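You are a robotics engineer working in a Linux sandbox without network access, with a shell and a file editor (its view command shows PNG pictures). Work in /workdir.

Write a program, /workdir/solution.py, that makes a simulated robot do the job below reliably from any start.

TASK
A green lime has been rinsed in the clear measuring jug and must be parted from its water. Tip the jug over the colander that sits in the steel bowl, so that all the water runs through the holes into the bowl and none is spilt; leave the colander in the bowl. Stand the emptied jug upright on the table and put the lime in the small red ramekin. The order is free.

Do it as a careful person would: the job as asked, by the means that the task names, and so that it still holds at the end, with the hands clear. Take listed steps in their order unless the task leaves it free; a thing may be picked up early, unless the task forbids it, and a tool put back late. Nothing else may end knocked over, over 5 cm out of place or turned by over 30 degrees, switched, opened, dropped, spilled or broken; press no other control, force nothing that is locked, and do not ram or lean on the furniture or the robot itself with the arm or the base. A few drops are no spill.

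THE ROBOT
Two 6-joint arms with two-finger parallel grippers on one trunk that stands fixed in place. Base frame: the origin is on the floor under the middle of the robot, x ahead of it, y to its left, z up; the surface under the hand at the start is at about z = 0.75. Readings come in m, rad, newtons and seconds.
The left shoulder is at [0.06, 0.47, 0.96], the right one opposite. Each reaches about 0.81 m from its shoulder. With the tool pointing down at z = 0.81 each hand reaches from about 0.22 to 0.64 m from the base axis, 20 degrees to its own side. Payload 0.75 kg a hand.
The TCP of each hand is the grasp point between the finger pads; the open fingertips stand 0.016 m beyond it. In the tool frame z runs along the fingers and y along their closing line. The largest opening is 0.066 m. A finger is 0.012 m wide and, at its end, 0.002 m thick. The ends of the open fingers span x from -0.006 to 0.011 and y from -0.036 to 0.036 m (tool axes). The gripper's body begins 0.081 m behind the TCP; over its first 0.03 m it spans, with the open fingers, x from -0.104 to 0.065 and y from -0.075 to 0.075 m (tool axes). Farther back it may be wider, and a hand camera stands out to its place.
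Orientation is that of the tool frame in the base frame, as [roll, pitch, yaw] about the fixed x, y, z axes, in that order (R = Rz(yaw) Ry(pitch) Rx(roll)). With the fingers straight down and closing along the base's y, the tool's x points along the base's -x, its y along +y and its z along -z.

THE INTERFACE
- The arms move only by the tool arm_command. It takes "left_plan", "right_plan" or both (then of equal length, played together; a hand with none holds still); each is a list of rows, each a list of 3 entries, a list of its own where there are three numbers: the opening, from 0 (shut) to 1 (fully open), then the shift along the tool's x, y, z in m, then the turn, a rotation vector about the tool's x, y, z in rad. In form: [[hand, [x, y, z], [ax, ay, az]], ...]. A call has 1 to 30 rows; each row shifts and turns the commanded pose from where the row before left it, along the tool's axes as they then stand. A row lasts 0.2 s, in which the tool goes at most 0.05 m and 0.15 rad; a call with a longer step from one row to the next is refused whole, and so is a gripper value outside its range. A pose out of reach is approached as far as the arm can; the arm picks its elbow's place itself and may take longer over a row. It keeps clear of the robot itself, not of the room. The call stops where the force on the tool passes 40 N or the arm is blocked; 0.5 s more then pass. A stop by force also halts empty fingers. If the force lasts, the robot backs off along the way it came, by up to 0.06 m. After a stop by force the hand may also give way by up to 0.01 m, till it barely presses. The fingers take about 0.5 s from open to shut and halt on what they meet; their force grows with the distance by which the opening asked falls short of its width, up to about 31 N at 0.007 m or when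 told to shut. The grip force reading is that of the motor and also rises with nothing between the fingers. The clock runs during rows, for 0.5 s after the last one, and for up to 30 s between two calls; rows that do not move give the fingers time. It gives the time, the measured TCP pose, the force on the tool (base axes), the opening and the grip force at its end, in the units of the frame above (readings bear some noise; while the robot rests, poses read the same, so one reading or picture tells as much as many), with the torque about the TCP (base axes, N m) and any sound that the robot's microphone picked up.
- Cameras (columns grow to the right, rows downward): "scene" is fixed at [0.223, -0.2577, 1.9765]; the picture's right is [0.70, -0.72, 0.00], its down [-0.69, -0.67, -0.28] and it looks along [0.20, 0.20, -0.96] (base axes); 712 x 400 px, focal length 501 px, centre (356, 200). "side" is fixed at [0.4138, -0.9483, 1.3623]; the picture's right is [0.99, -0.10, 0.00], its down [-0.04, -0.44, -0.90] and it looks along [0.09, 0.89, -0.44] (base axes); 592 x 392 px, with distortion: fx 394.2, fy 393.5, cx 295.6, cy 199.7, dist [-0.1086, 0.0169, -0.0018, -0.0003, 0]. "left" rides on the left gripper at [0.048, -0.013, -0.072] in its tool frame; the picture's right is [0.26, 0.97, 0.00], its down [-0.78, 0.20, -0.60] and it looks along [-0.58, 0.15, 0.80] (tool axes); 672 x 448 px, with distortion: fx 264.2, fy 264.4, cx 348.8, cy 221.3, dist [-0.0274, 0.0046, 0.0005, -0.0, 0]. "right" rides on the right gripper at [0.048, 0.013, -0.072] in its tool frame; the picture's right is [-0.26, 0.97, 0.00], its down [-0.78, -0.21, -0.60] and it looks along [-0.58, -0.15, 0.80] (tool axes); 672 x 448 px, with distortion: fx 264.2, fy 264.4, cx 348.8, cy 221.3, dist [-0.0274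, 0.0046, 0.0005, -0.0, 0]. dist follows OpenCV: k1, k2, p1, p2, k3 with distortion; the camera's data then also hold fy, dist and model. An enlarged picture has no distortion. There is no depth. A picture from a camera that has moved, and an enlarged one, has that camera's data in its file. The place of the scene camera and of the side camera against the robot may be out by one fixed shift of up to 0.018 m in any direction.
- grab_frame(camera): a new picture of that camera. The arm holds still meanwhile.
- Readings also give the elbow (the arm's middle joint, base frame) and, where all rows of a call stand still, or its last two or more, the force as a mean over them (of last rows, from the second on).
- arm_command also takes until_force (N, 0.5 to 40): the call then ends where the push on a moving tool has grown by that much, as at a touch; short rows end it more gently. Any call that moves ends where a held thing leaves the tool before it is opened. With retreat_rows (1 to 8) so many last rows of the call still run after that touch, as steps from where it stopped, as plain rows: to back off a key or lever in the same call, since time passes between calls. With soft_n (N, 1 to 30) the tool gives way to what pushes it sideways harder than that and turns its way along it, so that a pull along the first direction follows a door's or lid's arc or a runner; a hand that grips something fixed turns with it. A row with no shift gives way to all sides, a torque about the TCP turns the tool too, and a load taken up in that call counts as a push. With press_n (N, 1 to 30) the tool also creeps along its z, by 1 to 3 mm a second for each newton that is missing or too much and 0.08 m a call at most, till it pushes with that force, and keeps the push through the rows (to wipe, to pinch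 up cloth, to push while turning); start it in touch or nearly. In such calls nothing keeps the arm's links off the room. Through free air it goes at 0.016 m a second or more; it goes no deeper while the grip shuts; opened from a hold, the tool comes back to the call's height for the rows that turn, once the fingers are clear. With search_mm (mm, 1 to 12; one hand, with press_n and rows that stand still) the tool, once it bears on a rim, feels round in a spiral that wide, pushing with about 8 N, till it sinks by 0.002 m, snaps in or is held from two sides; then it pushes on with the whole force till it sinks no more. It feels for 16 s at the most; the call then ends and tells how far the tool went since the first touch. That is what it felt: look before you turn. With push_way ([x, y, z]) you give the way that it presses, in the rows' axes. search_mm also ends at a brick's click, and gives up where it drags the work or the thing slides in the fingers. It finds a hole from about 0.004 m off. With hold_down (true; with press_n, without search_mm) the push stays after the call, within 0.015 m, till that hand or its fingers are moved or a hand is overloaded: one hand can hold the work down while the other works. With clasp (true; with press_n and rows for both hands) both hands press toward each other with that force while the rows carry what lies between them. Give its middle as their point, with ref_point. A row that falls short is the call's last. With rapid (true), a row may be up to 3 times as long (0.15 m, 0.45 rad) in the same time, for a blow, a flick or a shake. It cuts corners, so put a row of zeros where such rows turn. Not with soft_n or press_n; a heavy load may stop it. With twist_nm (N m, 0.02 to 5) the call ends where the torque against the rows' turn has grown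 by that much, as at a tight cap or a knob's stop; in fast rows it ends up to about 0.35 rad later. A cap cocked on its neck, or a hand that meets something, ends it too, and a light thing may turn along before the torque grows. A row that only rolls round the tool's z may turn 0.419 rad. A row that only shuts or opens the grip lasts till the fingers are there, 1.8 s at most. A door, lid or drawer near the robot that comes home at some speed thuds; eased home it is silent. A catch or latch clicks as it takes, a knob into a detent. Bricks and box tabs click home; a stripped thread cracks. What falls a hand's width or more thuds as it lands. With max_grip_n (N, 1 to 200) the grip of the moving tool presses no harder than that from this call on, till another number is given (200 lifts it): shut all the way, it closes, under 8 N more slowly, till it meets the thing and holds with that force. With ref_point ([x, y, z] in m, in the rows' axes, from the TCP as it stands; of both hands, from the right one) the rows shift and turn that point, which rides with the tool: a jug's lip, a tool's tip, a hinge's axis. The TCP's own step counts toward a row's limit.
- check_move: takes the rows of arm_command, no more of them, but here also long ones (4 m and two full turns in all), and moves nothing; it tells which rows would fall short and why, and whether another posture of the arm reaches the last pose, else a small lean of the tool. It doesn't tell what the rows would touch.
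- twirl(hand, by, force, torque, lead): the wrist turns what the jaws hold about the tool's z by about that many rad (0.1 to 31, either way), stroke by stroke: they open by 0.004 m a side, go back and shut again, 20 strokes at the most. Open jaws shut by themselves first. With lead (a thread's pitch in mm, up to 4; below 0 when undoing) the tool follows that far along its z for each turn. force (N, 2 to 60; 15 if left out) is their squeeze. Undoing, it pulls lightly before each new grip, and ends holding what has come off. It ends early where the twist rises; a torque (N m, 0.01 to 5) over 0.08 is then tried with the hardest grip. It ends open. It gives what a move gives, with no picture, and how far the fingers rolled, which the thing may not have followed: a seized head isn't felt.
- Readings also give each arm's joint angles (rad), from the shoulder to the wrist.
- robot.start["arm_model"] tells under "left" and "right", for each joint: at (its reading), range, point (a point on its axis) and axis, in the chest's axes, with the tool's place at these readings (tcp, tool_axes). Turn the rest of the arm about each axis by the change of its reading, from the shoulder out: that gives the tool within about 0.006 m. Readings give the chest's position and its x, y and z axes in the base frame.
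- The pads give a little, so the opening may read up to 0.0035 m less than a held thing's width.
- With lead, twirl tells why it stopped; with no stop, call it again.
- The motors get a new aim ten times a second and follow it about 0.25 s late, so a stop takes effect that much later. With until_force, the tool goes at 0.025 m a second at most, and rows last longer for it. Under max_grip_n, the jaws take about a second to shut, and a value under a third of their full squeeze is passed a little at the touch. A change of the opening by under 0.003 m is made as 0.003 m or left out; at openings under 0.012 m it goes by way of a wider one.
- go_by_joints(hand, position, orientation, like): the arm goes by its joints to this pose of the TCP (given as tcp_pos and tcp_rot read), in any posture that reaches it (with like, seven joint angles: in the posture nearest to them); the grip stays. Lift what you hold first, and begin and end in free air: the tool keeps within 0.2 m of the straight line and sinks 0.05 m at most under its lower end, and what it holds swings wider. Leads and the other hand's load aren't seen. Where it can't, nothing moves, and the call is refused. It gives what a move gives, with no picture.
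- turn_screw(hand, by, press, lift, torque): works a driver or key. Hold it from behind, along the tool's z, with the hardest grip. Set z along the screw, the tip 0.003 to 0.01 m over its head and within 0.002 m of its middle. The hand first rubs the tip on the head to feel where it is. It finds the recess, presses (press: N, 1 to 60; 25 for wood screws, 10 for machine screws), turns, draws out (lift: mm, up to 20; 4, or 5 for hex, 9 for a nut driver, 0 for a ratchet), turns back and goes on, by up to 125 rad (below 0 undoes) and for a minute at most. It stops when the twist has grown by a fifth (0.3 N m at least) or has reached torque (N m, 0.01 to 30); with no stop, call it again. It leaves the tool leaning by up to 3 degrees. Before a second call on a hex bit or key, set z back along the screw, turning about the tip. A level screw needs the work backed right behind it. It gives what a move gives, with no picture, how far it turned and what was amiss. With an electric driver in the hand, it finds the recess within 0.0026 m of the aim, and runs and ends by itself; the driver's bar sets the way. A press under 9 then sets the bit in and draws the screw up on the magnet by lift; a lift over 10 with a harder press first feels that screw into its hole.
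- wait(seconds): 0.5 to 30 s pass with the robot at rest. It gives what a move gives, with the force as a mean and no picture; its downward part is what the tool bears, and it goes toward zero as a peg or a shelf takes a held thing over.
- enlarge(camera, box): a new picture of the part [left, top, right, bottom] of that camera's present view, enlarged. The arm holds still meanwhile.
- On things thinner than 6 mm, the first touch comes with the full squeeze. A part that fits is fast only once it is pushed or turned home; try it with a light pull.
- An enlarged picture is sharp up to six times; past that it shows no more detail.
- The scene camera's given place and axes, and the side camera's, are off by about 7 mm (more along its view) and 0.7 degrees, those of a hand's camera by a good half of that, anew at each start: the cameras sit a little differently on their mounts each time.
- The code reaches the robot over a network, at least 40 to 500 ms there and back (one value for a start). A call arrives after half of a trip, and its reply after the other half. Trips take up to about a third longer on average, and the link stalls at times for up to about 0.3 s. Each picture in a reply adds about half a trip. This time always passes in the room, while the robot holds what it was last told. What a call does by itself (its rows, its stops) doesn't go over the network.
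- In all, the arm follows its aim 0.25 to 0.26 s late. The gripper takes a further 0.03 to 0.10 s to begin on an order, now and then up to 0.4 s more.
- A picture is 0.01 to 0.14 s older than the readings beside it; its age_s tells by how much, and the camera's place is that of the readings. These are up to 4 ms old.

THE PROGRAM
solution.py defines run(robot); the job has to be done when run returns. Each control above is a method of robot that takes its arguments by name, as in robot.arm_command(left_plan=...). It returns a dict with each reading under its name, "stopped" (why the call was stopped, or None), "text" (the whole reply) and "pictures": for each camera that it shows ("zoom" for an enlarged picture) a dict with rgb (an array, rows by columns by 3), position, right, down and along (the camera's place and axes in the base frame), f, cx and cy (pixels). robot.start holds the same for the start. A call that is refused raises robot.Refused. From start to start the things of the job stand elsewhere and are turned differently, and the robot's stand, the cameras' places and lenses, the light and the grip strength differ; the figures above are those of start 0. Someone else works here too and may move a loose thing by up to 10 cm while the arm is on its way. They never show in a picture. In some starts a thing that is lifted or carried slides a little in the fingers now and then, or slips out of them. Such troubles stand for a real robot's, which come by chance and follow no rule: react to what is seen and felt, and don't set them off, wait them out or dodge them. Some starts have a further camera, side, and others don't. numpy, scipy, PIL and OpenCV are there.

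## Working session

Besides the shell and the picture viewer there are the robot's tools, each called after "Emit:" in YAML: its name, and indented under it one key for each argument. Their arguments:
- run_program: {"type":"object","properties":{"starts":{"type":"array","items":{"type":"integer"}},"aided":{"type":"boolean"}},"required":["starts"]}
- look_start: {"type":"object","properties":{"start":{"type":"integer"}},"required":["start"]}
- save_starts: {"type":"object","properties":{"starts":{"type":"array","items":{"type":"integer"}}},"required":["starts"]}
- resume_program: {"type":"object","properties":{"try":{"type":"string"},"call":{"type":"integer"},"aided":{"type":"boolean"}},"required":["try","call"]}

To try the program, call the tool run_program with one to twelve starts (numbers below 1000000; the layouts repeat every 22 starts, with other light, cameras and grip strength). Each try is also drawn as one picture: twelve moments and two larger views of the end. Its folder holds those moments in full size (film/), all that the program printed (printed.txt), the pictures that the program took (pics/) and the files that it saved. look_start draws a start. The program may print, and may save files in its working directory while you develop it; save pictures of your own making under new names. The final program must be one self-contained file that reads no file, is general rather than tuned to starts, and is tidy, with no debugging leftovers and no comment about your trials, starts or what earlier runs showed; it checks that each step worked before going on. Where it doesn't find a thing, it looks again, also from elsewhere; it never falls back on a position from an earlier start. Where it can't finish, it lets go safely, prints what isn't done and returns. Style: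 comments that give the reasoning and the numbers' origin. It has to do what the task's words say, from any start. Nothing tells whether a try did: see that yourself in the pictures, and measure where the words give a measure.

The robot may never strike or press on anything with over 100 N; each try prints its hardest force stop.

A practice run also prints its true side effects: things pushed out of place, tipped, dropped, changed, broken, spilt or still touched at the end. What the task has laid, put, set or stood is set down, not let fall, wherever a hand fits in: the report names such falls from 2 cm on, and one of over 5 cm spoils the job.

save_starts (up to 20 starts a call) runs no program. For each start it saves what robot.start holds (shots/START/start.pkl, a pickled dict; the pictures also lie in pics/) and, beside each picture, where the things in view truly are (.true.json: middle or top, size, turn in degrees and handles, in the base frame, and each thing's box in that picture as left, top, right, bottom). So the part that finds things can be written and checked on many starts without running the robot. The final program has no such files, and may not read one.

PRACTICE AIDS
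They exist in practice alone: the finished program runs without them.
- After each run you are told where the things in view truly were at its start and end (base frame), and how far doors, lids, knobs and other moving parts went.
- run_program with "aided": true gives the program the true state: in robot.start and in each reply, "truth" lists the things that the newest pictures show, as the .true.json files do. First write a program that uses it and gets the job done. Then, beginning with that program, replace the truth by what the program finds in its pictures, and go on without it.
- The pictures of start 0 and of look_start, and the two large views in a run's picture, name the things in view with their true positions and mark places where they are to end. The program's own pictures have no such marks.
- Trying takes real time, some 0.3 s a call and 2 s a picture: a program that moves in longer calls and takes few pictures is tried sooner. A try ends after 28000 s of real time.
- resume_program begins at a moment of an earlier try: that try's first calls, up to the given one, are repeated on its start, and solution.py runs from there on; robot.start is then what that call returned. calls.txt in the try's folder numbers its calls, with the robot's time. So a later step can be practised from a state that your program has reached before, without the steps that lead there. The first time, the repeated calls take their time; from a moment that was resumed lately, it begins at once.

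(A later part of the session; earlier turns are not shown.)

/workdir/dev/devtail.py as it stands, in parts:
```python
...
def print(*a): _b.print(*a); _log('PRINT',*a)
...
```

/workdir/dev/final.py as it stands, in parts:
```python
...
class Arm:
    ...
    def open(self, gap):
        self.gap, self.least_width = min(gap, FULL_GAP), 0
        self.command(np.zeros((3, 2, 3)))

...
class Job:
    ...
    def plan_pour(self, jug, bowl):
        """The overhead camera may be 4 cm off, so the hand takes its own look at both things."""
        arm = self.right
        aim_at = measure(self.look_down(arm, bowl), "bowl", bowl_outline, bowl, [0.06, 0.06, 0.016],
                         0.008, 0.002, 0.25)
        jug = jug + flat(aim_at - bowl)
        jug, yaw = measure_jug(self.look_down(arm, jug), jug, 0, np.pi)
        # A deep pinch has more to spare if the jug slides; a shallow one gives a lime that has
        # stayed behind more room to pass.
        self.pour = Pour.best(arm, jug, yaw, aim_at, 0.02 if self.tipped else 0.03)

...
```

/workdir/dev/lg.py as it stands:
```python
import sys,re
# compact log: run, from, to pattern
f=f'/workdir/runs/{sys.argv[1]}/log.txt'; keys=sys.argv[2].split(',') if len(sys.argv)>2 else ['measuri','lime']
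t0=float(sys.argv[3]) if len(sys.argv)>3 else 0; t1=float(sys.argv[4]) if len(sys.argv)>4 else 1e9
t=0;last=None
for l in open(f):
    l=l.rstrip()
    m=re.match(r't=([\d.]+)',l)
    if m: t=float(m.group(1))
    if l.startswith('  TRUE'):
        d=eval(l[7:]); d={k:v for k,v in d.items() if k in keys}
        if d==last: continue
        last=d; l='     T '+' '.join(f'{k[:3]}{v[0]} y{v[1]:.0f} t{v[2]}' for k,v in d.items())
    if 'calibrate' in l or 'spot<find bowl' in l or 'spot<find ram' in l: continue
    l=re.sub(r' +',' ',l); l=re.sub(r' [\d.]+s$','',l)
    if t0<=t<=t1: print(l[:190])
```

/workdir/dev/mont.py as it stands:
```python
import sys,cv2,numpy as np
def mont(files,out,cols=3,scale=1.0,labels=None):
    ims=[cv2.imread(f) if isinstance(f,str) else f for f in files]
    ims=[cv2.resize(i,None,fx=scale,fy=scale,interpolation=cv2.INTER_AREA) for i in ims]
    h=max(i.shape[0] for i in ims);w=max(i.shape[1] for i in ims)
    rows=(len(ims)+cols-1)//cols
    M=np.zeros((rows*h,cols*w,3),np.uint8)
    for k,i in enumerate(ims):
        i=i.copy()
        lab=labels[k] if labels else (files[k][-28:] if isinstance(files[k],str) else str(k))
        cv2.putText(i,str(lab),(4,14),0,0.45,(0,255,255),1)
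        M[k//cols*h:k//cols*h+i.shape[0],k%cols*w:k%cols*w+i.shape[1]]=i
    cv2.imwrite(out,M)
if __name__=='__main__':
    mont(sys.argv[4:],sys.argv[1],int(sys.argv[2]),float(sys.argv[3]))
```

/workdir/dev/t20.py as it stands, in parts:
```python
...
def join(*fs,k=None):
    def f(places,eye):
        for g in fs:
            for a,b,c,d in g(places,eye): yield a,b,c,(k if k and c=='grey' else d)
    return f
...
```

View /tmp/m.png

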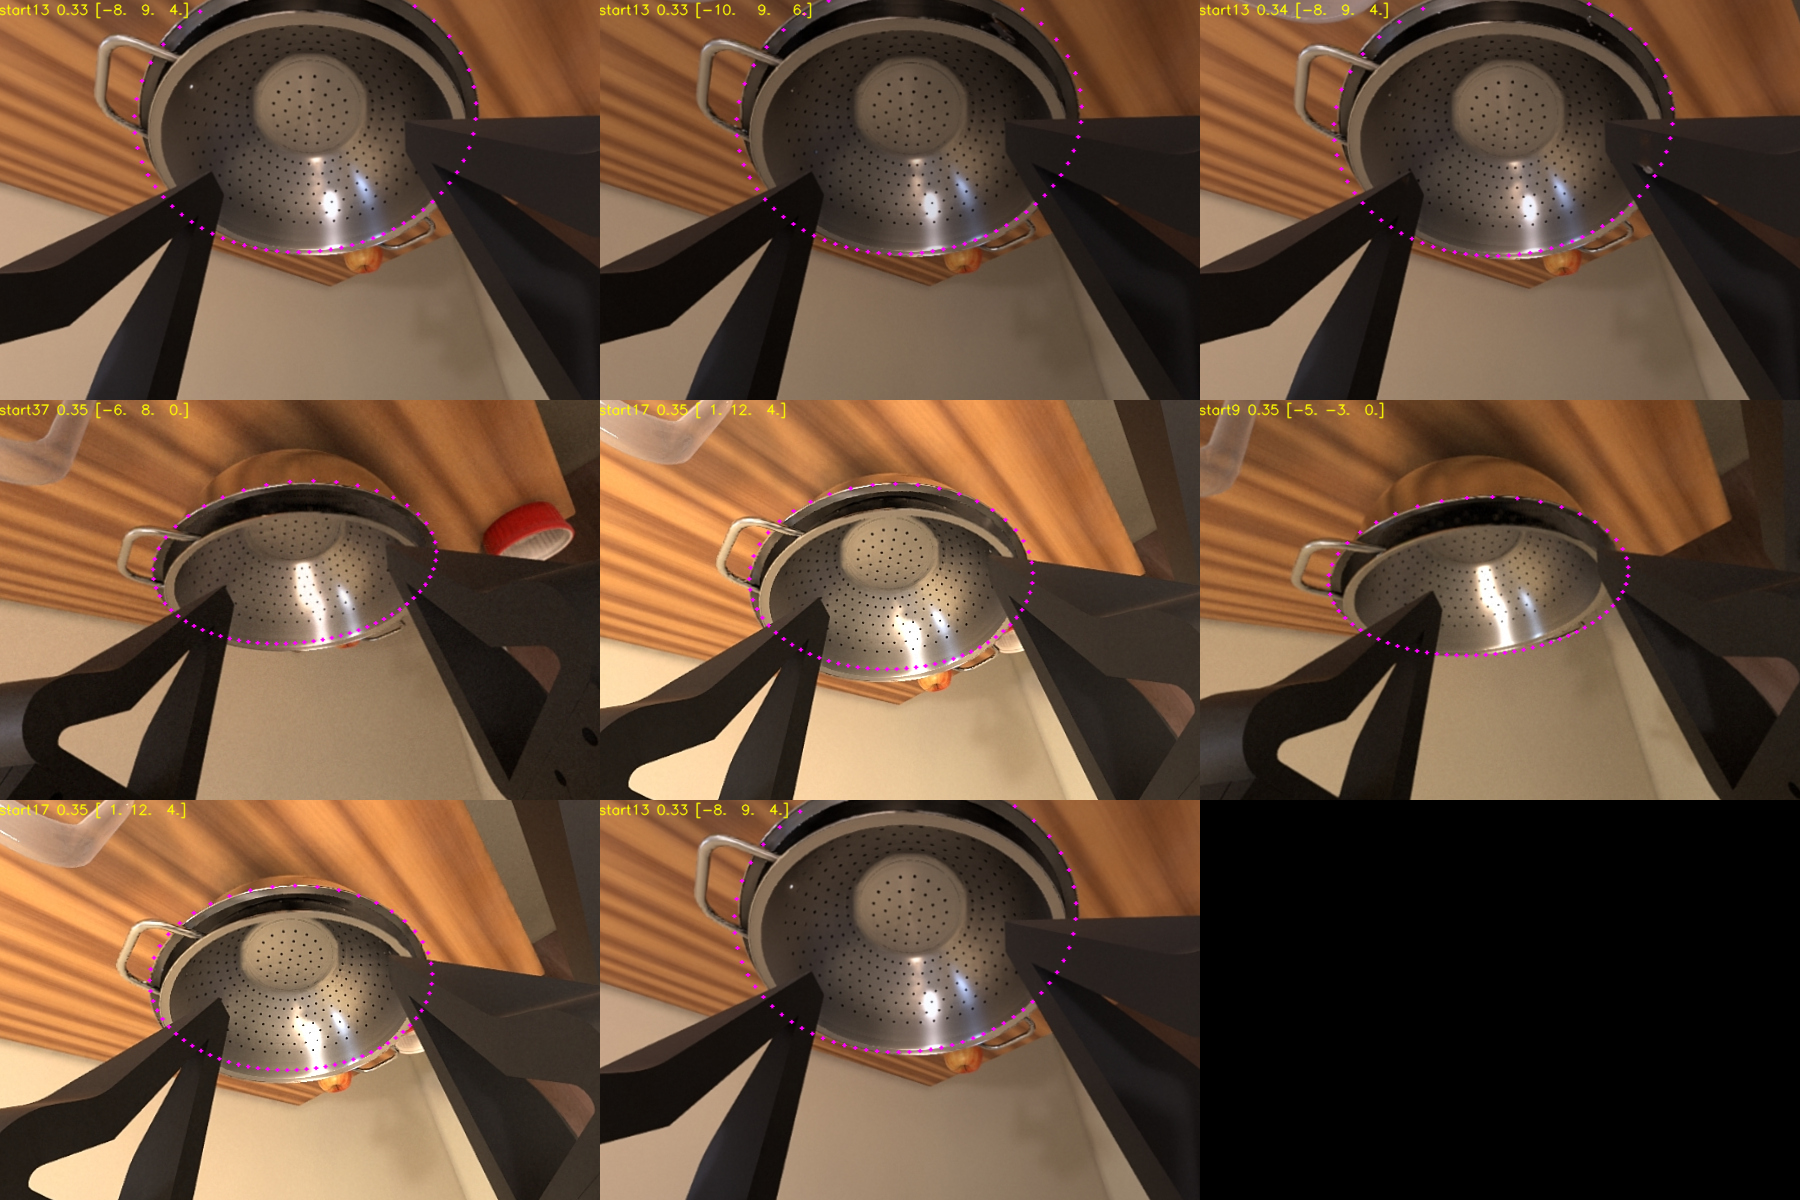

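```bash
cd /workdir && sed -i 's/bowl, \[0.06, 0.06, 0.016\],/bowl, [0.06, 0.06, 0.008],/' dev/final.py && grep -n "0.06, 0.06, 0.008" dev/final.py && cat dev/final.py dev/devtail.py > solution.py
```

```text
835:        aim_at = measure(self.look_down(arm, bowl), "bowl", bowl_outline, bowl, [0.06, 0.06, 0.008],
```

Emit:
run_program:
  starts: [8,21,25,34,43,41,42,32,33,29,36,40]
  aided: true

```text
start 8: the program ran to its end; ended at 136 s after 94 calls; force stops 0; side effects: none; picture: runs/020_start8/film.png
truly, at the start (base frame, m): measuring jug middle [0.43, -0.252, 0.822], turned 90.0 degrees; steel mixing bowl middle [0.47, 0.013, 0.812], turned 90.0 degrees; lime middle [0.43, -0.267, 0.777], turned 90.0 degrees; ramekin middle [0.315, 0.249, 0.773], turned -92.0 degrees; colander middle [0.47, 0.013, 0.824], turned 90.0 degrees
truly, at the end (base frame, m): measuring jug middle [0.443, -0.246, 0.822], turned 86.0 degrees; steel mixing bowl middle [0.47, 0.013, 0.812], turned 90.0 degrees; side table top top [0.57, 0.08, 0.75], turned 90.0 degrees; lime middle [0.313, 0.255, 0.781], turned -23.0 degrees; ramekin middle [0.315, 0.252, 0.773], turned -93.0 degrees
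Done.

start 21: the program ran to its end; ended at 186 s after 128 calls; force stops 0; side effects: none; picture: runs/020_start21/film.png
truly, at the start (base frame, m): measuring jug middle [0.377, -0.335, 0.822], turned 90.0 degrees; steel mixing bowl middle [0.417, -0.07, 0.812], turned 90.0 degrees; side table top top [0.62, -0.07, 0.75], turned 90.0 degrees; lime middle [0.377, -0.35, 0.777], turned 90.0 degrees; ramekin middle [0.361, 0.332, 0.773], turned -146.0 degrees; colander middle [0.417, -0.07, 0.824], turned 90.0 degrees
truly, at the end (base frame, m): measuring jug middle [0.393, -0.333, 0.822], turned 83.0 degrees; steel mixing bowl middle [0.423, -0.075, 0.812], turned 86.0 degrees; side table top top [0.62, -0.07, 0.75], turned 90.0 degrees; lime middle [0.354, 0.332, 0.781], turned 20.0 degrees; ramekin middle [0.361, 0.335, 0.773], turned -147.0 degrees
Setback: the left hand closed on nothing.
Setback: the left hand closed on nothing.
Done.

start 25: the program ran to its end; ended at 144 s after 93 calls; force stops 0; side effects: none; picture: runs/020_start25/film.png
truly, at the start (base frame, m): measuring jug middle [0.38, -0.327, 0.822], turned 90.0 degrees; steel mixing bowl middle [0.42, -0.062, 0.812], turned 90.0 degrees; side table top top [0.52, 0.03, 0.75], turned 90.0 degrees; lime middle [0.38, -0.342, 0.777], turned 90.0 degrees; ramekin middle [0.345, 0.181, 0.773], turned -146.0 degrees; colander middle [0.42, -0.062, 0.824], turned 90.0 degrees
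truly, at the end (base frame, m): measuring jug middle [0.403, -0.324, 0.822], turned 64.0 degrees; steel mixing bowl middle [0.42, -0.062, 0.812], turned 90.0 degrees; side table top top [0.52, 0.03, 0.75], turned 90.0 degrees; lime middle [0.339, 0.182, 0.781], turned 40.0 degrees; ramekin middle [0.344, 0.178, 0.773], turned -147.0 degrees
Done.

start 34: the program ran to its end; ended at 147 s after 95 calls; force stops 0; side effects: none; picture: runs/020_start34/film.png
truly, at the start (base frame, m): measuring jug middle [0.38, -0.325, 0.822], turned 90.0 degrees; steel mixing bowl middle [0.42, -0.06, 0.812], turned 90.0 degrees; side table top top [0.52, -0.02, 0.75], turned 90.0 degrees; lime middle [0.38, -0.34, 0.777], turned 90.0 degrees; ramekin middle [0.388, 0.352, 0.773], turned 150.0 degrees; colander middle [0.42, -0.06, 0.824], turned 90.0 degrees
truly, at the end (base frame, m): measuring jug middle [0.39, -0.323, 0.822], turned 88.0 degrees; steel mixing bowl middle [0.42, -0.06, 0.812], turned 90.0 degrees; side table top top [0.52, -0.02, 0.75], turned 90.0 degrees; lime middle [0.388, 0.348, 0.782], turned -94.0 degrees; ramekin middle [0.386, 0.35, 0.773], turned 151.0 degrees
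Done.

start 43: the program ran to its end; ended at 128 s after 94 calls; force stops 0; side effects: none; picture: runs/020_start43/film.png
truly, at the start (base frame, m): measuring jug middle [0.377, -0.335, 0.822], turned 90.0 degrees; steel mixing bowl middle [0.417, -0.07, 0.812], turned 90.0 degrees; side table top top [0.62, -0.07, 0.75], turned 90.0 degrees; lime middle [0.377, -0.35, 0.777], turned 90.0 degrees; ramekin middle [0.361, 0.332, 0.773], turned -146.0 degrees; colander middle [0.417, -0.07, 0.824], turned 90.0 degrees
truly, at the end (base frame, m): measuring jug middle [0.389, -0.335, 0.822], turned 90.0 degrees; steel mixing bowl middle [0.417, -0.07, 0.812], turned 90.0 degrees; side table top top [0.62, -0.07, 0.75], turned 90.0 degrees; lime middle [0.356, 0.337, 0.782], turned -39.0 degrees; ramekin middle [0.361, 0.332, 0.773], turned -146.0 degrees
Done.

start 41: the program ran to its end; ended at 132 s after 93 calls; force stops 0; side effects: none; picture: runs/020_start41/film.png
truly, at the start (base frame, m): measuring jug middle [0.478, -0.235, 0.822], turned 90.0 degrees; steel mixing bowl middle [0.518, 0.03, 0.812], turned 90.0 degrees; side table top top [0.52, 0.03, 0.75], turned 90.0 degrees; lime middle [0.478, -0.25, 0.777], turned 90.0 degrees; ramekin middle [0.55, 0.352, 0.773], turned -103.0 degrees; colander middle [0.518, 0.03, 0.824], turned 90.0 degrees
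truly, at the end (base frame, m): measuring jug middle [0.48, -0.226, 0.822], turned 97.0 degrees; steel mixing bowl middle [0.516, 0.031, 0.812], turned 90.0 degrees; side table top top [0.52, 0.03, 0.75], turned 90.0 degrees; lime middle [0.542, 0.352, 0.782], turned -17.0 degrees; ramekin middle [0.55, 0.352, 0.773], turned -103.0 degrees
Done.

start 42: the program ran to its end; ended at 346 s after 211 calls; force stops 0; side effects: ramekin was pushed out of place; ramekin is still touched; picture: runs/020_start42/film.png
truly, at the start (base frame, m): measuring jug middle [0.43, -0.32, 0.822], turned 90.0 degrees; steel mixing bowl middle [0.47, -0.055, 0.812], turned 90.0 degrees; lime middle [0.43, -0.335, 0.777], turned 90.0 degrees; ramekin middle [0.357, 0.206, 0.773], turned -143.0 degrees; colander middle [0.47, -0.055, 0.824], turned 90.0 degrees
truly, at the end (base frame, m): measuring jug middle [0.438, -0.32, 0.822], turned 86.0 degrees; steel mixing bowl middle [0.47, -0.055, 0.812], turned 90.0 degrees; side table top top [0.57, 0.03, 0.75], turned 90.0 degrees; lime middle [0.283, 0.529, 1.107], turned 140.0 degrees; ramekin middle [0.284, 0.532, 1.099], turned -88.0 degrees
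Setback: the ramekin is nowhere to be seen.
Setback: the ramekin is nowhere to be seen.
Setback: the ramekin is nowhere to be seen.
Setback: the ramekin is nowhere to be seen.
Setback: the ramekin is nowhere to be seen.
Setback: the ramekin is nowhere to be seen.
Setback: the ramekin is nowhere to be seen.
Not done: putting the lime in the ramekin.

start 32: the program ran to its end; ended at 138 s after 98 calls; force stops 0; side effects: none; picture: runs/020_start32/film.png
truly, at the start (base frame, m): measuring jug middle [0.431, -0.285, 0.822], turned 90.0 degrees; steel mixing bowl middle [0.471, -0.02, 0.812], turned 90.0 degrees; side table top top [0.67, -0.02, 0.75], turned 90.0 degrees; lime middle [0.431, -0.3, 0.777], turned 90.0 degrees; ramekin middle [0.491, 0.294, 0.773], turned -54.0 degrees; colander middle [0.471, -0.02, 0.824], turned 90.0 degrees
truly, at the end (base frame, m): measuring jug middle [0.434, -0.268, 0.822], turned 94.0 degrees; steel mixing bowl middle [0.471, -0.02, 0.812], turned 90.0 degrees; side table top top [0.67, -0.02, 0.75], turned 90.0 degrees; lime middle [0.495, 0.297, 0.781], turned -136.0 degrees; ramekin middle [0.49, 0.294, 0.773], turned -53.0 degrees
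Done.

start 33: the program ran to its end; ended at 147 s after 95 calls; force stops 0; side effects: none; picture: runs/020_start33/film.png
truly, at the start (base frame, m): measuring jug middle [0.541, -0.185, 0.822], turned 90.0 degrees; steel mixing bowl middle [0.581, 0.08, 0.812], turned 90.0 degrees; side table top top [0.52, 0.08, 0.75], turned 90.0 degrees; lime middle [0.541, -0.2, 0.777], turned 90.0 degrees; ramekin middle [0.606, 0.326, 0.773], turned 147.0 degrees
truly, at the end (base frame, m): measuring jug middle [0.543, -0.197, 0.822], turned 80.0 degrees; steel mixing bowl middle [0.581, 0.079, 0.812], turned 90.0 degrees; side table top top [0.52, 0.08, 0.75], turned 90.0 degrees; lime middle [0.595, 0.328, 0.781], turned -122.0 degrees; ramekin middle [0.606, 0.326, 0.773], turned 148.0 degrees
Done.

start 29: the program ran to its end; ended at 122 s after 94 calls; force stops 0; side effects: none; picture: runs/020_start29/film.png
truly, at the start (base frame, m): measuring jug middle [0.38, -0.11, 0.822], turned 90.0 degrees; steel mixing bowl middle [0.42, 0.155, 0.812], turned 90.0 degrees; side table top top [0.52, 0.03, 0.75], turned 90.0 degrees; lime middle [0.38, -0.125, 0.777], turned 90.0 degrees; ramekin middle [0.481, 0.408, 0.773], turned -165.0 degrees; colander middle [0.42, 0.155, 0.824], turned 90.0 degrees
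truly, at the end (base frame, m): measuring jug middle [0.381, -0.1, 0.822], turned 92.0 degrees; steel mixing bowl middle [0.42, 0.155, 0.812], turned 90.0 degrees; side table top top [0.52, 0.03, 0.75], turned 90.0 degrees; lime middle [0.483, 0.411, 0.78], turned -172.0 degrees; ramekin middle [0.481, 0.408, 0.773], turned -165.0 degrees
Done.

start 36: the program ran to its end; ended at 129 s after 95 calls; force stops 0; side effects: none; picture: runs/020_start36/film.png
truly, at the start (base frame, m): measuring jug middle [0.366, -0.235, 0.822], turned 90.0 degrees; steel mixing bowl middle [0.406, 0.03, 0.812], turned 90.0 degrees; side table top top [0.57, 0.03, 0.75], turned 90.0 degrees; lime middle [0.366, -0.25, 0.777], turned 90.0 degrees; ramekin middle [0.306, 0.412, 0.773], turned 178.0 degrees; colander middle [0.406, 0.03, 0.824], turned 90.0 degrees
truly, at the end (base frame, m): measuring jug middle [0.374, -0.224, 0.822], turned 96.0 degrees; steel mixing bowl middle [0.406, 0.03, 0.812], turned 90.0 degrees; side table top top [0.57, 0.03, 0.75], turned 90.0 degrees; lime middle [0.311, 0.412, 0.782], turned 165.0 degrees; ramekin middle [0.308, 0.416, 0.773], turned -180.0 degrees
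Done.

start 40: the program ran to its end; ended at 173 s after 96 calls; force stops 0; side effects: none; picture: runs/020_start40/film.png
truly, at the start (base frame, m): measuring jug middle [0.38, -0.267, 0.822], turned 90.0 degrees; steel mixing bowl middle [0.42, -0.002, 0.812], turned 90.0 degrees; side table top top [0.52, 0.03, 0.75], turned 90.0 degrees; lime middle [0.38, -0.282, 0.777], turned 90.0 degrees; ramekin middle [0.312, 0.375, 0.773], turned 177.0 degrees; colander middle [0.42, -0.002, 0.824], turned 90.0 degrees
truly, at the end (base frame, m): measuring jug middle [0.401, -0.287, 0.822], turned 68.0 degrees; steel mixing bowl middle [0.42, -0.002, 0.812], turned 90.0 degrees; side table top top [0.52, 0.03, 0.75], turned 90.0 degrees; lime middle [0.323, 0.381, 0.78], turned 156.0 degrees; ramekin middle [0.312, 0.375, 0.773], turned 177.0 degrees
Done.
```

```bash
cd /workdir && python dev/lg.py 020_start42 lime,ramekin 100 150 | cut -c1-175 | grep -A60 "take_lime" | head -80
```

```text
t=100.5 l look_down<take_lime p=[ 0.3799 -0.0039 0.988 ] e=[-1.6 2.8 0.4] [-1.6 -0.4 -0.3] sag=[ 1. -2. 3.] D=0.545 F=21 w=0.066
 FIT v34 take_lime<serve lime_outline [ 0.4685 -0.0415 0.807 ] score 0.50 err [-14. 13. 0.]
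 PLAN body 0.006 fingers 0.006 D 0.582 lean 21 roll 30 pref 0.018
t=103.2 l take_lime<serve p=[ 0.4408 -0.0466 0.9522] e=[ 1.1 2.5 -0.5] [0.2 0.4 0.2] sag=[2. 0. 3.] D=0.596 F=32 w=0.066
t=104.7 l take_lime<serve p=[ 0.4522 -0.0408 0.8873] e=[ 0.8 -1.9 4.4] [-0.7 -0.6 0.3] sag=[ 2. -1. 7.] D=0.586 F=5 w=0.066
 FIT v35 look_closely<take_lime lime_outline [ 0.4865 -0.0498 0.7965 0.875 ] score 0.39 err [ 5. 5. -11.]
 PLAN body -0.001 fingers 0.007 D 0.576 lean 28 roll 15 pref 0.025
t=106.7 l take_lime<serve p=[ 0.4788 -0.0512 0.8451] e=[1.3 0.8 0.8] [ 0. -0.1 0.1] sag=[ 3. -1. 7.] D=0.578 F=7 w=0.066
 FIT v36 look_closely<take_lime lime_outline [ 0.4925 -0.0513 0.7972 0.875 ] score 0.37 err [ 11. 4. -10.]
t=108.3 l take_lime<serve p=[ 0.4877 -0.0515 0.8286] e=[ 0.6 0.7 -1.9] [-0.1 -0. -0.3] sag=[ 4. -0. 6.] D=0.582 F=27 w=0.066
t=109.7 l take_lime<serve p=[ 0.4904 -0.0506 0.8041] e=[ 0.6 1.2 -2.4] [0.2 0.1 0.2] sag=[ 4. -0. 6.] D=0.581 F=10 w=0.066
 T lim[0.481, -0.056, 0.807] y53 t31 ram[0.357, 0.206, 0.773] y-143 t0
 GRIP left 0.0 0.051 13.0
 T lim[0.466, -0.054, 0.957] y54 t31 ram[0.357, 0.206, 0.773] y-143 t0
t=114.3 l take_lime<serve p=[ 0.4737 -0.051 0.9527] e=[-4.7 -1.1 7.3] [-0. -0. -0.] sag=[ 0. -1. 11.] D=0.596 F=9 w=0.051
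 PLAN body 0.036 fingers 0.033 D 0.411 lean 0 roll -0 pref 0.000
 T lim[0.402, 0.288, 0.972] y81 t55 ram[0.357, 0.206, 0.773] y-143 t0
t=120.3 l place_lime<serve p=[0.4044 0.2879 0.9688] e=[ 0.1 -0. -8.8] [1.1 0.3 0.1] sag=[ 0. -1. 4.] D=0.438 F=16 w=0.051
 FIT v37 place_lime<serve ramekin_outline [0.345 0.203 0.796] score 0.82 err [-12. -3. 0.]
 FIT v37 place_lime<serve ramekin_outline [0.345 0.207 0.804] score 0.87 err [-12. 1. 8.]
 FIT v37 place_lime<serve lime_outline [ 0.0045 0. -0.0003 -2.0625] score 0.42
 PLAN body 0.041 fingers 0.046 D 0.394 lean 0 roll 0 pref 0.000
 T lim[0.344, 0.203, 0.918] y80 t56 ram[0.357, 0.206, 0.773] y-143 t0
t=122.7 l place_lime<serve p=[0.3476 0.2049 0.9147] e=[ 0.7 -1. -2.9] [-0.2 -0.4 0.1] sag=[ 1. -2. 2.] D=0.420 F=6 w=0.051
 FIT v38 place_lime<serve ramekin_outline [0.35 0.211 0.794] score 0.59 err [-7. 5. -2.]
 T lim[0.347, 0.203, 0.844] y80 t56 ram[0.357, 0.206, 0.773] y-143 t0
t=124.6 l place_lime<serve p=[0.3512 0.2058 0.8413] e=[2.1 2.1 0.5] [-0.3 -0.3 0.1] sag=[2. 0. 2.] D=0.402 F=7 w=0.051
 FIT v39 place_lime<serve ramekin_outline [0.355 0.213 0.795] score 0.50 err [-2. 7. -1.]
 T lim[0.353, 0.206, 0.82] y79 t56 ram[0.357, 0.206, 0.773] y-143 t0
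t=126.2 l place_lime<serve p=[0.3571 0.2089 0.8171] e=[1.2 1. 0.7] [ 0.2 0.2 -0.1] sag=[3. 1. 3.] D=0.400 F=6 w=0.051
 T lim[0.354, 0.206, 0.796] y79 t56 ram[0.357, 0.206, 0.773] y-143 t0
t=127.5 l place_lime<serve p=[0.3585 0.2099 0.793 ] e=[-0.2 0. -0.2] [ 0.2 0.2 -0.1] sag=[3. 1. 3.] D=0.397 F=7 w=0.051
 T lim[0.355, 0.206, 0.783] y83 t59 ram[0.356, 0.205, 0.774] y-143 t2
 GRIP left 0.059 0.0561 0.1
 GRIP left 0.0561 0.0561 0.1
 T lim[0.357, 0.204, 0.786] y83 t59 ram[0.358, 0.204, 0.777] y-143 t2
t=131.5 l place_lime<serve p=[0.3603 0.2088 0.7954] e=[-2. 1.1 2.4] [ 0.1 0.1 -0.2] sag=[3. 1. 3.] D=0.397 F=12 w=0.0561
 GRIP left 0.059 0.0561 0.0
 T lim[0.357, 0.204, 0.785] y83 t59 ram[0.358, 0.204, 0.777] y-143 t2
 GRIP left 0.0561 0.0561 0.1
 T lim[0.359, 0.205, 0.793] y83 t59 ram[0.359, 0.204, 0.784] y-143 t3
t=135.8 l place_lime<serve p=[0.3618 0.2094 0.8023] e=[-3.5 0.5 0.5] [ 0.2 0.6 -0.2] sag=[3. 1. 3.] D=0.398 F=13 w=0.0561
 T lim[0.359, 0.205, 0.793] y83 t59 ram[0.359, 0.205, 0.784] y-143 t3
 GRIP left 0.059 0.0561 0.0
 T lim[0.359, 0.205, 0.792] y83 t59 ram[0.359, 0.205, 0.784] y-143 t3
 GRIP left 0.0561 0.0561 0.0
 T lim[0.358, 0.205, 0.797] y83 t59 ram[0.359, 0.205, 0.789] y-143 t3
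t=140.1 l place_lime<serve p=[0.3613 0.2097 0.8068] e=[-3. 0.2 1. ] [ 0.2 0.6 -0.2] sag=[3. 1. 3.] D=0.398 F=12 w=0.0561
 GRIP left 0.059 0.0561 0.0
 T lim[0.36, 0.207, 0.95] y84 t58 ram[0.36, 0.207, 0.941] y-142 t3
t=144.0 l place_lime<serve p=[0.361 0.2103 0.9596] e=[-2.7 -0.4 0.4] [ 0.1 0.6 -0.3] sag=[1. 1. 3.] D=0.443 F=10 w=0.0561
 T lim[0.289, 0.527, 1.108] y139 t60 ram[0.29, 0.527, 1.099] y-87 t2
t=146.9 l park<clear p=[0.2926 0.522 1.1176] e=[-2.6 -2. 2.4] [1.2 0.2 0.3] sag=[-1. -1. 5.] D=0.430 F=11 w=0.0561
 T lim[0.289, 0.527, 1.108] y139 t60 ram[0.289, 0.528, 1.099] y-86 t2
 T lim[0.288, 0.527, 1.108] y139 t60 ram[0.289, 0.528, 1.099] y-86 t2
 T lim[0.287, 0.528, 1.108] y139 t60 ram[0.288, 0.528, 1.099] y-86 t2
 T lim[0.287, 0.528, 1.107] y139 t60 ram[0.287, 0.528, 1.099] y-86 t2
```

```bash
cd /workdir && python dev/lg.py 020_start21 lime,colande 80 165 | cut -c1-175 | grep -A90 "take_lime" | head -90
```

```text
 FIT v31 take_lime<serve lime_outline [ 0.44 -0.112 0.807 1. ] score 0.39 err [ -2. -15. 1.]
 T lim[0.442, -0.097, 0.806] y52 t2 col[0.417, -0.071, 0.824] y90 t2
t=90.9 l look_down<take_lime p=[ 0.34 -0.0388 0.981 ] e=[-2.3 0.1 7.2] [-1.5 0.1 -0.2] sag=[-3. 1. 6.] D=0.555 F=22 w=0.0659
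 FIT v34 take_lime<serve lime_outline [ 0.444 -0.099 0.807] score 0.56 err [ 2. -2. 1.]
 PLAN body 0.016 fingers 0.001 D 0.591 lean 28 roll 45 pref 0.009
t=94.1 l take_lime<serve p=[ 0.3918 -0.0893 0.9459] e=[ 2. -1.4 5.5] [-0.3 -0.2 0.1] sag=[-2. -0. 11.] D=0.583 F=28 w=0.0659
t=95.7 l take_lime<serve p=[ 0.4141 -0.0932 0.8937] e=[ 0.7 -0.2 -2.3] [0.4 0.4 0.1] sag=[-1. -0. 9.] D=0.582 F=7 w=0.0659
 FIT v35 look_closely<take_lime lime_outline [ 0.453 -0.0945 0.8025 1. ] score 0.30 err [11. 3. -3.]
 PLAN body 0.016 fingers 0.001 D 0.592 lean 28 roll 45 pref 0.010
t=97.4 l take_lime<serve p=[ 0.4345 -0.0876 0.8492] e=[ 1.4 -3.2 2.7] [-0.4 -0.5 0.2] sag=[-0. -3. 11.] D=0.585 F=27 w=0.0659
 FIT v36 look_closely<take_lime lime_outline [ 0.4425 -0.075 0.8153 1. ] score 0.41 err [ 1. 22. 9.]
t=98.9 l take_lime<serve p=[ 0.4304 -0.0702 0.8334] e=[ 2. -1.9 11.3] [-1. -0.9 -0.2] sag=[ 1. -4. 20.] D=0.567 F=31 w=0.0659
t=100.2 l take_lime<serve p=[ 0.4445 -0.076 0.8275] e=[-3.3 2.9 -7.8] [ 0.4 0.4 -0.2] sag=[ 1. -4. 20.] D=0.571 F=25 w=0.0659
 T lim[0.455, -0.107, 0.806] y49 t18 col[0.422, -0.075, 0.824] y86 t2
 GRIP left 0.0 0.0 16.8
PRINT Setback: the left hand closed on nothing.
 T lim[0.451, -0.109, 0.806] y46 t6 col[0.422, -0.075, 0.824] y86 t2
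t=105.9 l park<clear p=[ 0.3963 -0.0713 0.9631] e=[-4.2 3.9 -3.1] [0.1 0.8 0. ] sag=[-2. -1. 17.] D=0.566 F=9 w=0.0
 T lim[0.451, -0.109, 0.806] y46 t6
t=114.5 l park<clear p=[0.2865 0.5192 1.1387] e=[ 3.5 0.8 -18.7] [2.2 0.6 0.4] sag=[ 1. -0. 3.] D=0.430 F=12 w=0.0659
 FIT v40 lime_near<serve lime_outline [0.365 0.335 0.78 ] score 0.16 err [-86. 444. -26.]
 FIT v38 lime_near<lime_in_colander lime_outline [ 0.447 -0.1245 0.807 ] score 0.58 err [ -4. -16. 1.]
 FIT v38 take_lime<serve lime_outline [ 0.449 -0.1235 0.807 0.875 ] score 0.41 err [ -2. -14. 1.]
 T lim[0.451, -0.109, 0.806] y46 t6 col[0.422, -0.075, 0.824] y86 t2
t=121.6 l look_down<take_lime p=[ 0.3391 -0.0264 0.9567] e=[-6.6 -2.9 8.7] [-1.2 0. -0.5] sag=[-4. -3. 10.] D=0.502 F=10 w=0.0659
 FIT v41 take_lime<serve lime_outline [ 0.4495 -0.112 0.807 ] score 0.51 err [-2. -3. 1.]
 PLAN body 0.014 fingers 0.000 D 0.594 lean 35 roll 73 pref 0.009
t=125.7 l take_lime<serve p=[ 0.3966 -0.0925 0.9488] e=[3.6 1.9 2.3] [ 0.1 -0. -0.2] sag=[-2. -1. 11.] D=0.571 F=25 w=0.0659
t=127.2 l take_lime<serve p=[ 0.4194 -0.0977 0.8897] e=[ 1.7 -0.9 1.4] [-0.3 -0.5 0.2] sag=[-0. -2. 12.] D=0.576 F=25 w=0.0659
 FIT v42 look_closely<take_lime lime_outline [ 0.454 -0.0955 0.8145 0.875 ] score 0.35 err [ 3. 13. 8.]
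 PLAN body 0.021 fingers -0.001 D 0.594 lean 28 roll 60 pref 0.007
t=129.0 l take_lime<serve p=[ 0.4363 -0.0846 0.8646] e=[-2.2 -1.5 -0.7] [-0. 0.2 -0.1] sag=[-2. -3. 12.] D=0.582 F=27 w=0.0659
 FIT v43 look_closely<take_lime lime_outline [ 0.4517 -0.088 0.8145 0.875 ] score 0.40 err [ 1. 21. 9.]
t=130.4 l take_lime<serve p=[ 0.4386 -0.0806 0.8402] e=[ 1.5 -1.3 3.7] [-0.5 -0.3 0. ] sag=[-1. -4. 15.] D=0.579 F=8 w=0.0659
t=131.7 l take_lime<serve p=[ 0.451 -0.0877 0.8197] e=[-0.6 1.6 -0.8] [0.2 0.1 0.1] sag=[-1. -4. 15.] D=0.587 F=28 w=0.0659
 T lim[0.44, -0.118, 0.808] y7 t25 col[0.422, -0.075, 0.824] y86 t2
 STOPPED stopped in row 4 (left hand): the held thing left the tool; the commanded pose is now the measured one
 GRIP left 0.0 0.0 10.8
PRINT Setback: the left hand closed on nothing.
 T lim[0.44, -0.117, 0.807] y10 t29 col[0.422, -0.075, 0.824] y86 t2
t=136.6 l park<clear p=[ 0.3915 -0.0649 0.9686] e=[ 0.9 1.5 -8.6] [1.1 0. 0.1] sag=[-0. -3. 8.] D=0.562 F=26 w=0.0
 T lim[0.44, -0.117, 0.807] y10 t29
t=144.7 l park<clear p=[0.2881 0.5201 1.1249] e=[ 1.9 -0.1 -4.9] [2.7 0.6 0.3] sag=[ 1. -3. 4.] D=0.430 F=12 w=0.0659
 FIT v47 lime_near<serve lime_outline [0.365 0.335 0.78 ] score 0.16 err [-75. 452. -27.]
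 FIT v45 lime_near<lime_in_colander lime_outline [ 0.437 -0.1345 0.807 ] score 0.52 err [ -3. -18. 0.]
 FIT v45 take_lime<serve lime_outline [ 0.438 -0.1335 0.807 0.25 ] score 0.35 err [ -2. -16. 0.]
 T lim[0.44, -0.117, 0.807] y10 t29 col[0.422, -0.075, 0.824] y86 t2
t=151.6 l look_down<take_lime p=[ 0.3252 -0.039 0.9706] e=[-0.8 1.9 -5.2] [-1.3 0.1 -0.4] sag=[ 1. -2. -0.] D=0.505 F=17 w=0.0659
 FIT v48 take_lime<serve lime_outline [ 0.447 -0.122 0.807] score 0.54 err [ 7. -5. 0.]
 PLAN body 0.016 fingers -0.001 D 0.590 lean 35 roll -45 pref 0.012
t=154.0 l take_lime<serve p=[ 0.4628 -0.0615 0.9526] e=[ 1.3 1.1 -1.5] [-0.5 -0. 0.6] sag=[ 2. -1. -1.] D=0.574 F=24 w=0.0659
t=155.5 l take_lime<serve p=[ 0.4597 -0.0834 0.891 ] e=[-3.6 -2.3 0.1] [-0.3 -0.5 -0.3] sag=[-1. -3. -1.] D=0.576 F=25 w=0.0659
 FIT v49 look_closely<take_lime lime_outline [ 0.4507 -0.11 0.7913 0.25 ] score 0.23 err [ 11. 7. -16.]
 PLAN body 0.014 fingers -0.000 D 0.582 lean 35 roll -30 pref 0.018
t=157.4 l take_lime<serve p=[ 0.4538 -0.097 0.8391] e=[2.2 1. 1.2] [ 0.3 -0.1 -0.3] sag=[ 1. -2. -0.] D=0.578 F=25 w=0.0659
 FIT v50 look_closely<take_lime lime_outline [ 0.444 -0.1138 0.8003 0.25 ] score 0.32 err [ 4. 3. -7.]
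t=158.9 l take_lime<serve p=[ 0.447 -0.1061 0.8288] e=[-0.8 1.2 0.5] [0.1 0.2 0.1] sag=[ 0. -1. 0.] D=0.579 F=27 w=0.0659
 T lim[0.44, -0.117, 0.807] y10 t29 col[0.423, -0.075, 0.824] y86 t2
t=160.2 l take_lime<serve p=[ 0.4459 -0.113 0.8115] e=[-3.5 1.6 -7.2] [0.4 0.3 0.1] sag=[ 0. -1. 0.] D=0.581 F=26 w=0.0659
 T lim[0.443, -0.116, 0.806] y7 t23 col[0.423, -0.075, 0.824] y86 t2
 GRIP left 0.0 0.0468 13.2
 T lim[0.457, -0.076, 0.949] y6 t23 col[0.423, -0.075, 0.824] y86 t2
t=164.3 l take_lime<serve p=[ 0.4626 -0.0732 0.9506] e=[3.6 1.9 9.4] [-0.3 -0.6 0.3] sag=[3. 1. 8.] D=0.586 F=9 w=0.0468
 PLAN body 0.117 fingers 0.031 D 0.329 lean 0 roll 0 pref 0.000
 T lim[0.365, 0.419, 0.964] y16 t27
```

```bash
cd /workdir && python dev/mont.py /tmp/m.png 3 0.9 runs/020_start21/v{34,35,36,42,43,49}.jpg; for f in runs/0{12,17,20}_*/log.txt; do python - $f <<'EOF'
import sys,re
L=open(sys.argv[1]).read().split('\n'); z=None; out=[]
for i,l in enumerate(L):
    if l.startswith('  TRUE'):
        d=eval(l[7:]); z=d['lime'][0][2] if 'lime' in d else z; 
    if 'place_lime<serve lime_outline' in l: held=re.search(r'\[(.*?)\]',l)[1].split()[:3]; out.append('held %.0f %.0f'%(1000*float(held[0]),1000*float(held[2])))
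    if l.startswith('t=') and 'place_lime' in l: zz=z; tcp=float(re.search(r'p=\[(.*?)\]',l)[1].split()[2])
    if l.startswith('  GRIP left'):
        a=l.split(); out.append('w %s'%a[3] if a[2]=='0.0' else 'open %s->%s from z %.3f tcp %.3f to %.3f'%(a[2],a[3],zz,tcp,z))
print(sys.argv[1][5:17],' | '.join(out)[:150])
EOF
done
```

```text
012_start0/l w 0.0439 | held 2 -2 | open 0.0519->0.0497 from z 0.789 tcp 0.788 to 0.782 | open 0.0497->0.049 from z 0.789 tcp 0.788 to 0.779 | open 0.0519->0.0522 
012_start11/ w 0.0451 | held 5 13 | open 0.0531->0.0529 from z 0.792 tcp 0.804 to 0.780 | open 0.066->0.066 from z 0.780 tcp 0.958 to 0.780
012_start12/ w 0.0453 | held 5 11 | open 0.0527->0.0528 from z 0.791 tcp 0.800 to 0.781
012_start13/ w 0.0436 | held -8 11 | open 0.0516->0.0528 from z 0.793 tcp 0.797 to 0.781
012_start14/ w 0.0437 | held -2 9 | open 0.0517->0.0514 from z 0.794 tcp 0.797 to 0.781
012_start15/ w 0.0421 | held -2 5 | open 0.0501->0.0501 from z 0.790 tcp 0.791 to 0.781
012_start16/ w 0.0446 | held -2 8 | open 0.0526->0.053 from z 0.793 tcp 0.796 to 0.781
012_start17/ w 0.0432 | held 1 8 | open 0.0512->0.051 from z 0.789 tcp 0.796 to 0.780
012_start3/l w 0.0448 | held 5 8 | open 0.0526->0.0526 from z 0.791 tcp 0.795 to 0.782
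012_start5/l w 0.0444 | held 8 16 | open 0.0524->0.0524 from z 0.792 tcp 0.802 to 0.782
012_start7/l w 0.0448 | held -3 5 | open 0.0528->0.0525 from z 0.796 tcp 0.796 to 0.782
012_start9/l w 0.0429 | held 0 3 | open 0.0509->0.0507 from z 0.790 tcp 0.793 to 0.780
017_start0/l w 0.0439 | held 2 16 | open 0.0519->0.0517 from z 0.788 tcp 0.802 to 0.779
017_start1/l w 0.0424 | held 1 9 | open 0.0504->0.0505 from z 0.792 tcp 0.796 to 0.782
017_start10/ w 0.0462 | held 8 9 | open 0.0542->0.0542 from z 0.789 tcp 0.799 to 0.779
017_start17/ w 0.0447 | held 2 4 | open 0.0527->0.0525 from z 0.793 tcp 0.795 to 0.781
017_start18/ w 0.0452 | held 2 8 | open 0.0532->0.0532 from z 0.791 tcp 0.795 to 0.781
017_start19/ w 0.0444 | held -8 11 | open 0.0517->0.0511 from z 0.793 tcp 0.798 to 0.783
017_start2/l w 0.0445 | w 0.0445 | held 3 9 | open 0.0525->0.0524 from z 0.792 tcp 0.795 to 0.781
017_start20/ w 0.0464 | held 1 -4 | open 0.0544->0.0522 from z 0.793 tcp 0.789 to 0.783 | open 0.0522->0.0522 from z 0.793 tcp 0.789 to 0.783 | open 0.0544->0.0547
017_start21/ 
017_start4/l w 0.0448 | held 2 4 | open 0.0528->0.0524 from z 0.792 tcp 0.800 to 0.779
017_start6/l w 0.0437 | held 4 21 | open 0.0509->0.051 from z 0.800 tcp 0.807 to 0.780
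017_start8/l 
020_start21/ w 0.0 | w 0.0 | w 0.0468 | held 5 7 | open 0.0548->0.0547 from z 0.793 tcp 0.795 to 0.781
020_start25/ w 0.0511 | held 4 4 | open 0.0591->0.0572 from z 0.797 tcp 0.800 to 0.785
020_start29/ w 0.0421 | held 0 5 | open 0.0499->0.0499 from z 0.790 tcp 0.791 to 0.780
020_start33/ w 0.0505 | held 1 9 | open 0.0585->0.0581 from z 0.800 tcp 0.802 to 0.781 | open 0.066->0.0661 from z 0.781 tcp 0.978 to 0.781
020_start34/ w 0.0494 | held -1 2 | open 0.0574->0.057 from z 0.795 tcp 0.796 to 0.783
020_start36/ w 0.0398 | held -1 0 | open 0.0478->0.0476 from z 0.790 tcp 0.788 to 0.783
020_start41/ w 0.0425 | held -1 6 | open 0.0501->0.0499 from z 0.797 tcp 0.793 to 0.783
020_start42/ w 0.051 | held 4 -0 | open 0.059->0.0561 from z 0.796 tcp 0.793 to 0.783 | open 0.0561->0.0561 from z 0.796 tcp 0.793 to 0.783 | open 0.059->0.0561 fr
020_start43/ w 0.0469 | held 2 14 | open 0.055->0.055 from z 0.791 tcp 0.801 to 0.782
020_start8/l w 0.0427 | held -4 0 | open 0.0507->0.0511 from z 0.795 tcp 0.791 to 0.782Traceback (most recent call last):
  File "<stdin>", line 9, in <module>
NameError: name 'zz' is not defined. Did you mean: 'z'?
Traceback (most recent call last):
  File "<stdin>", line 9, in <module>
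NameError: name 'zz' is not defined. Did you mean: 'z'?
```

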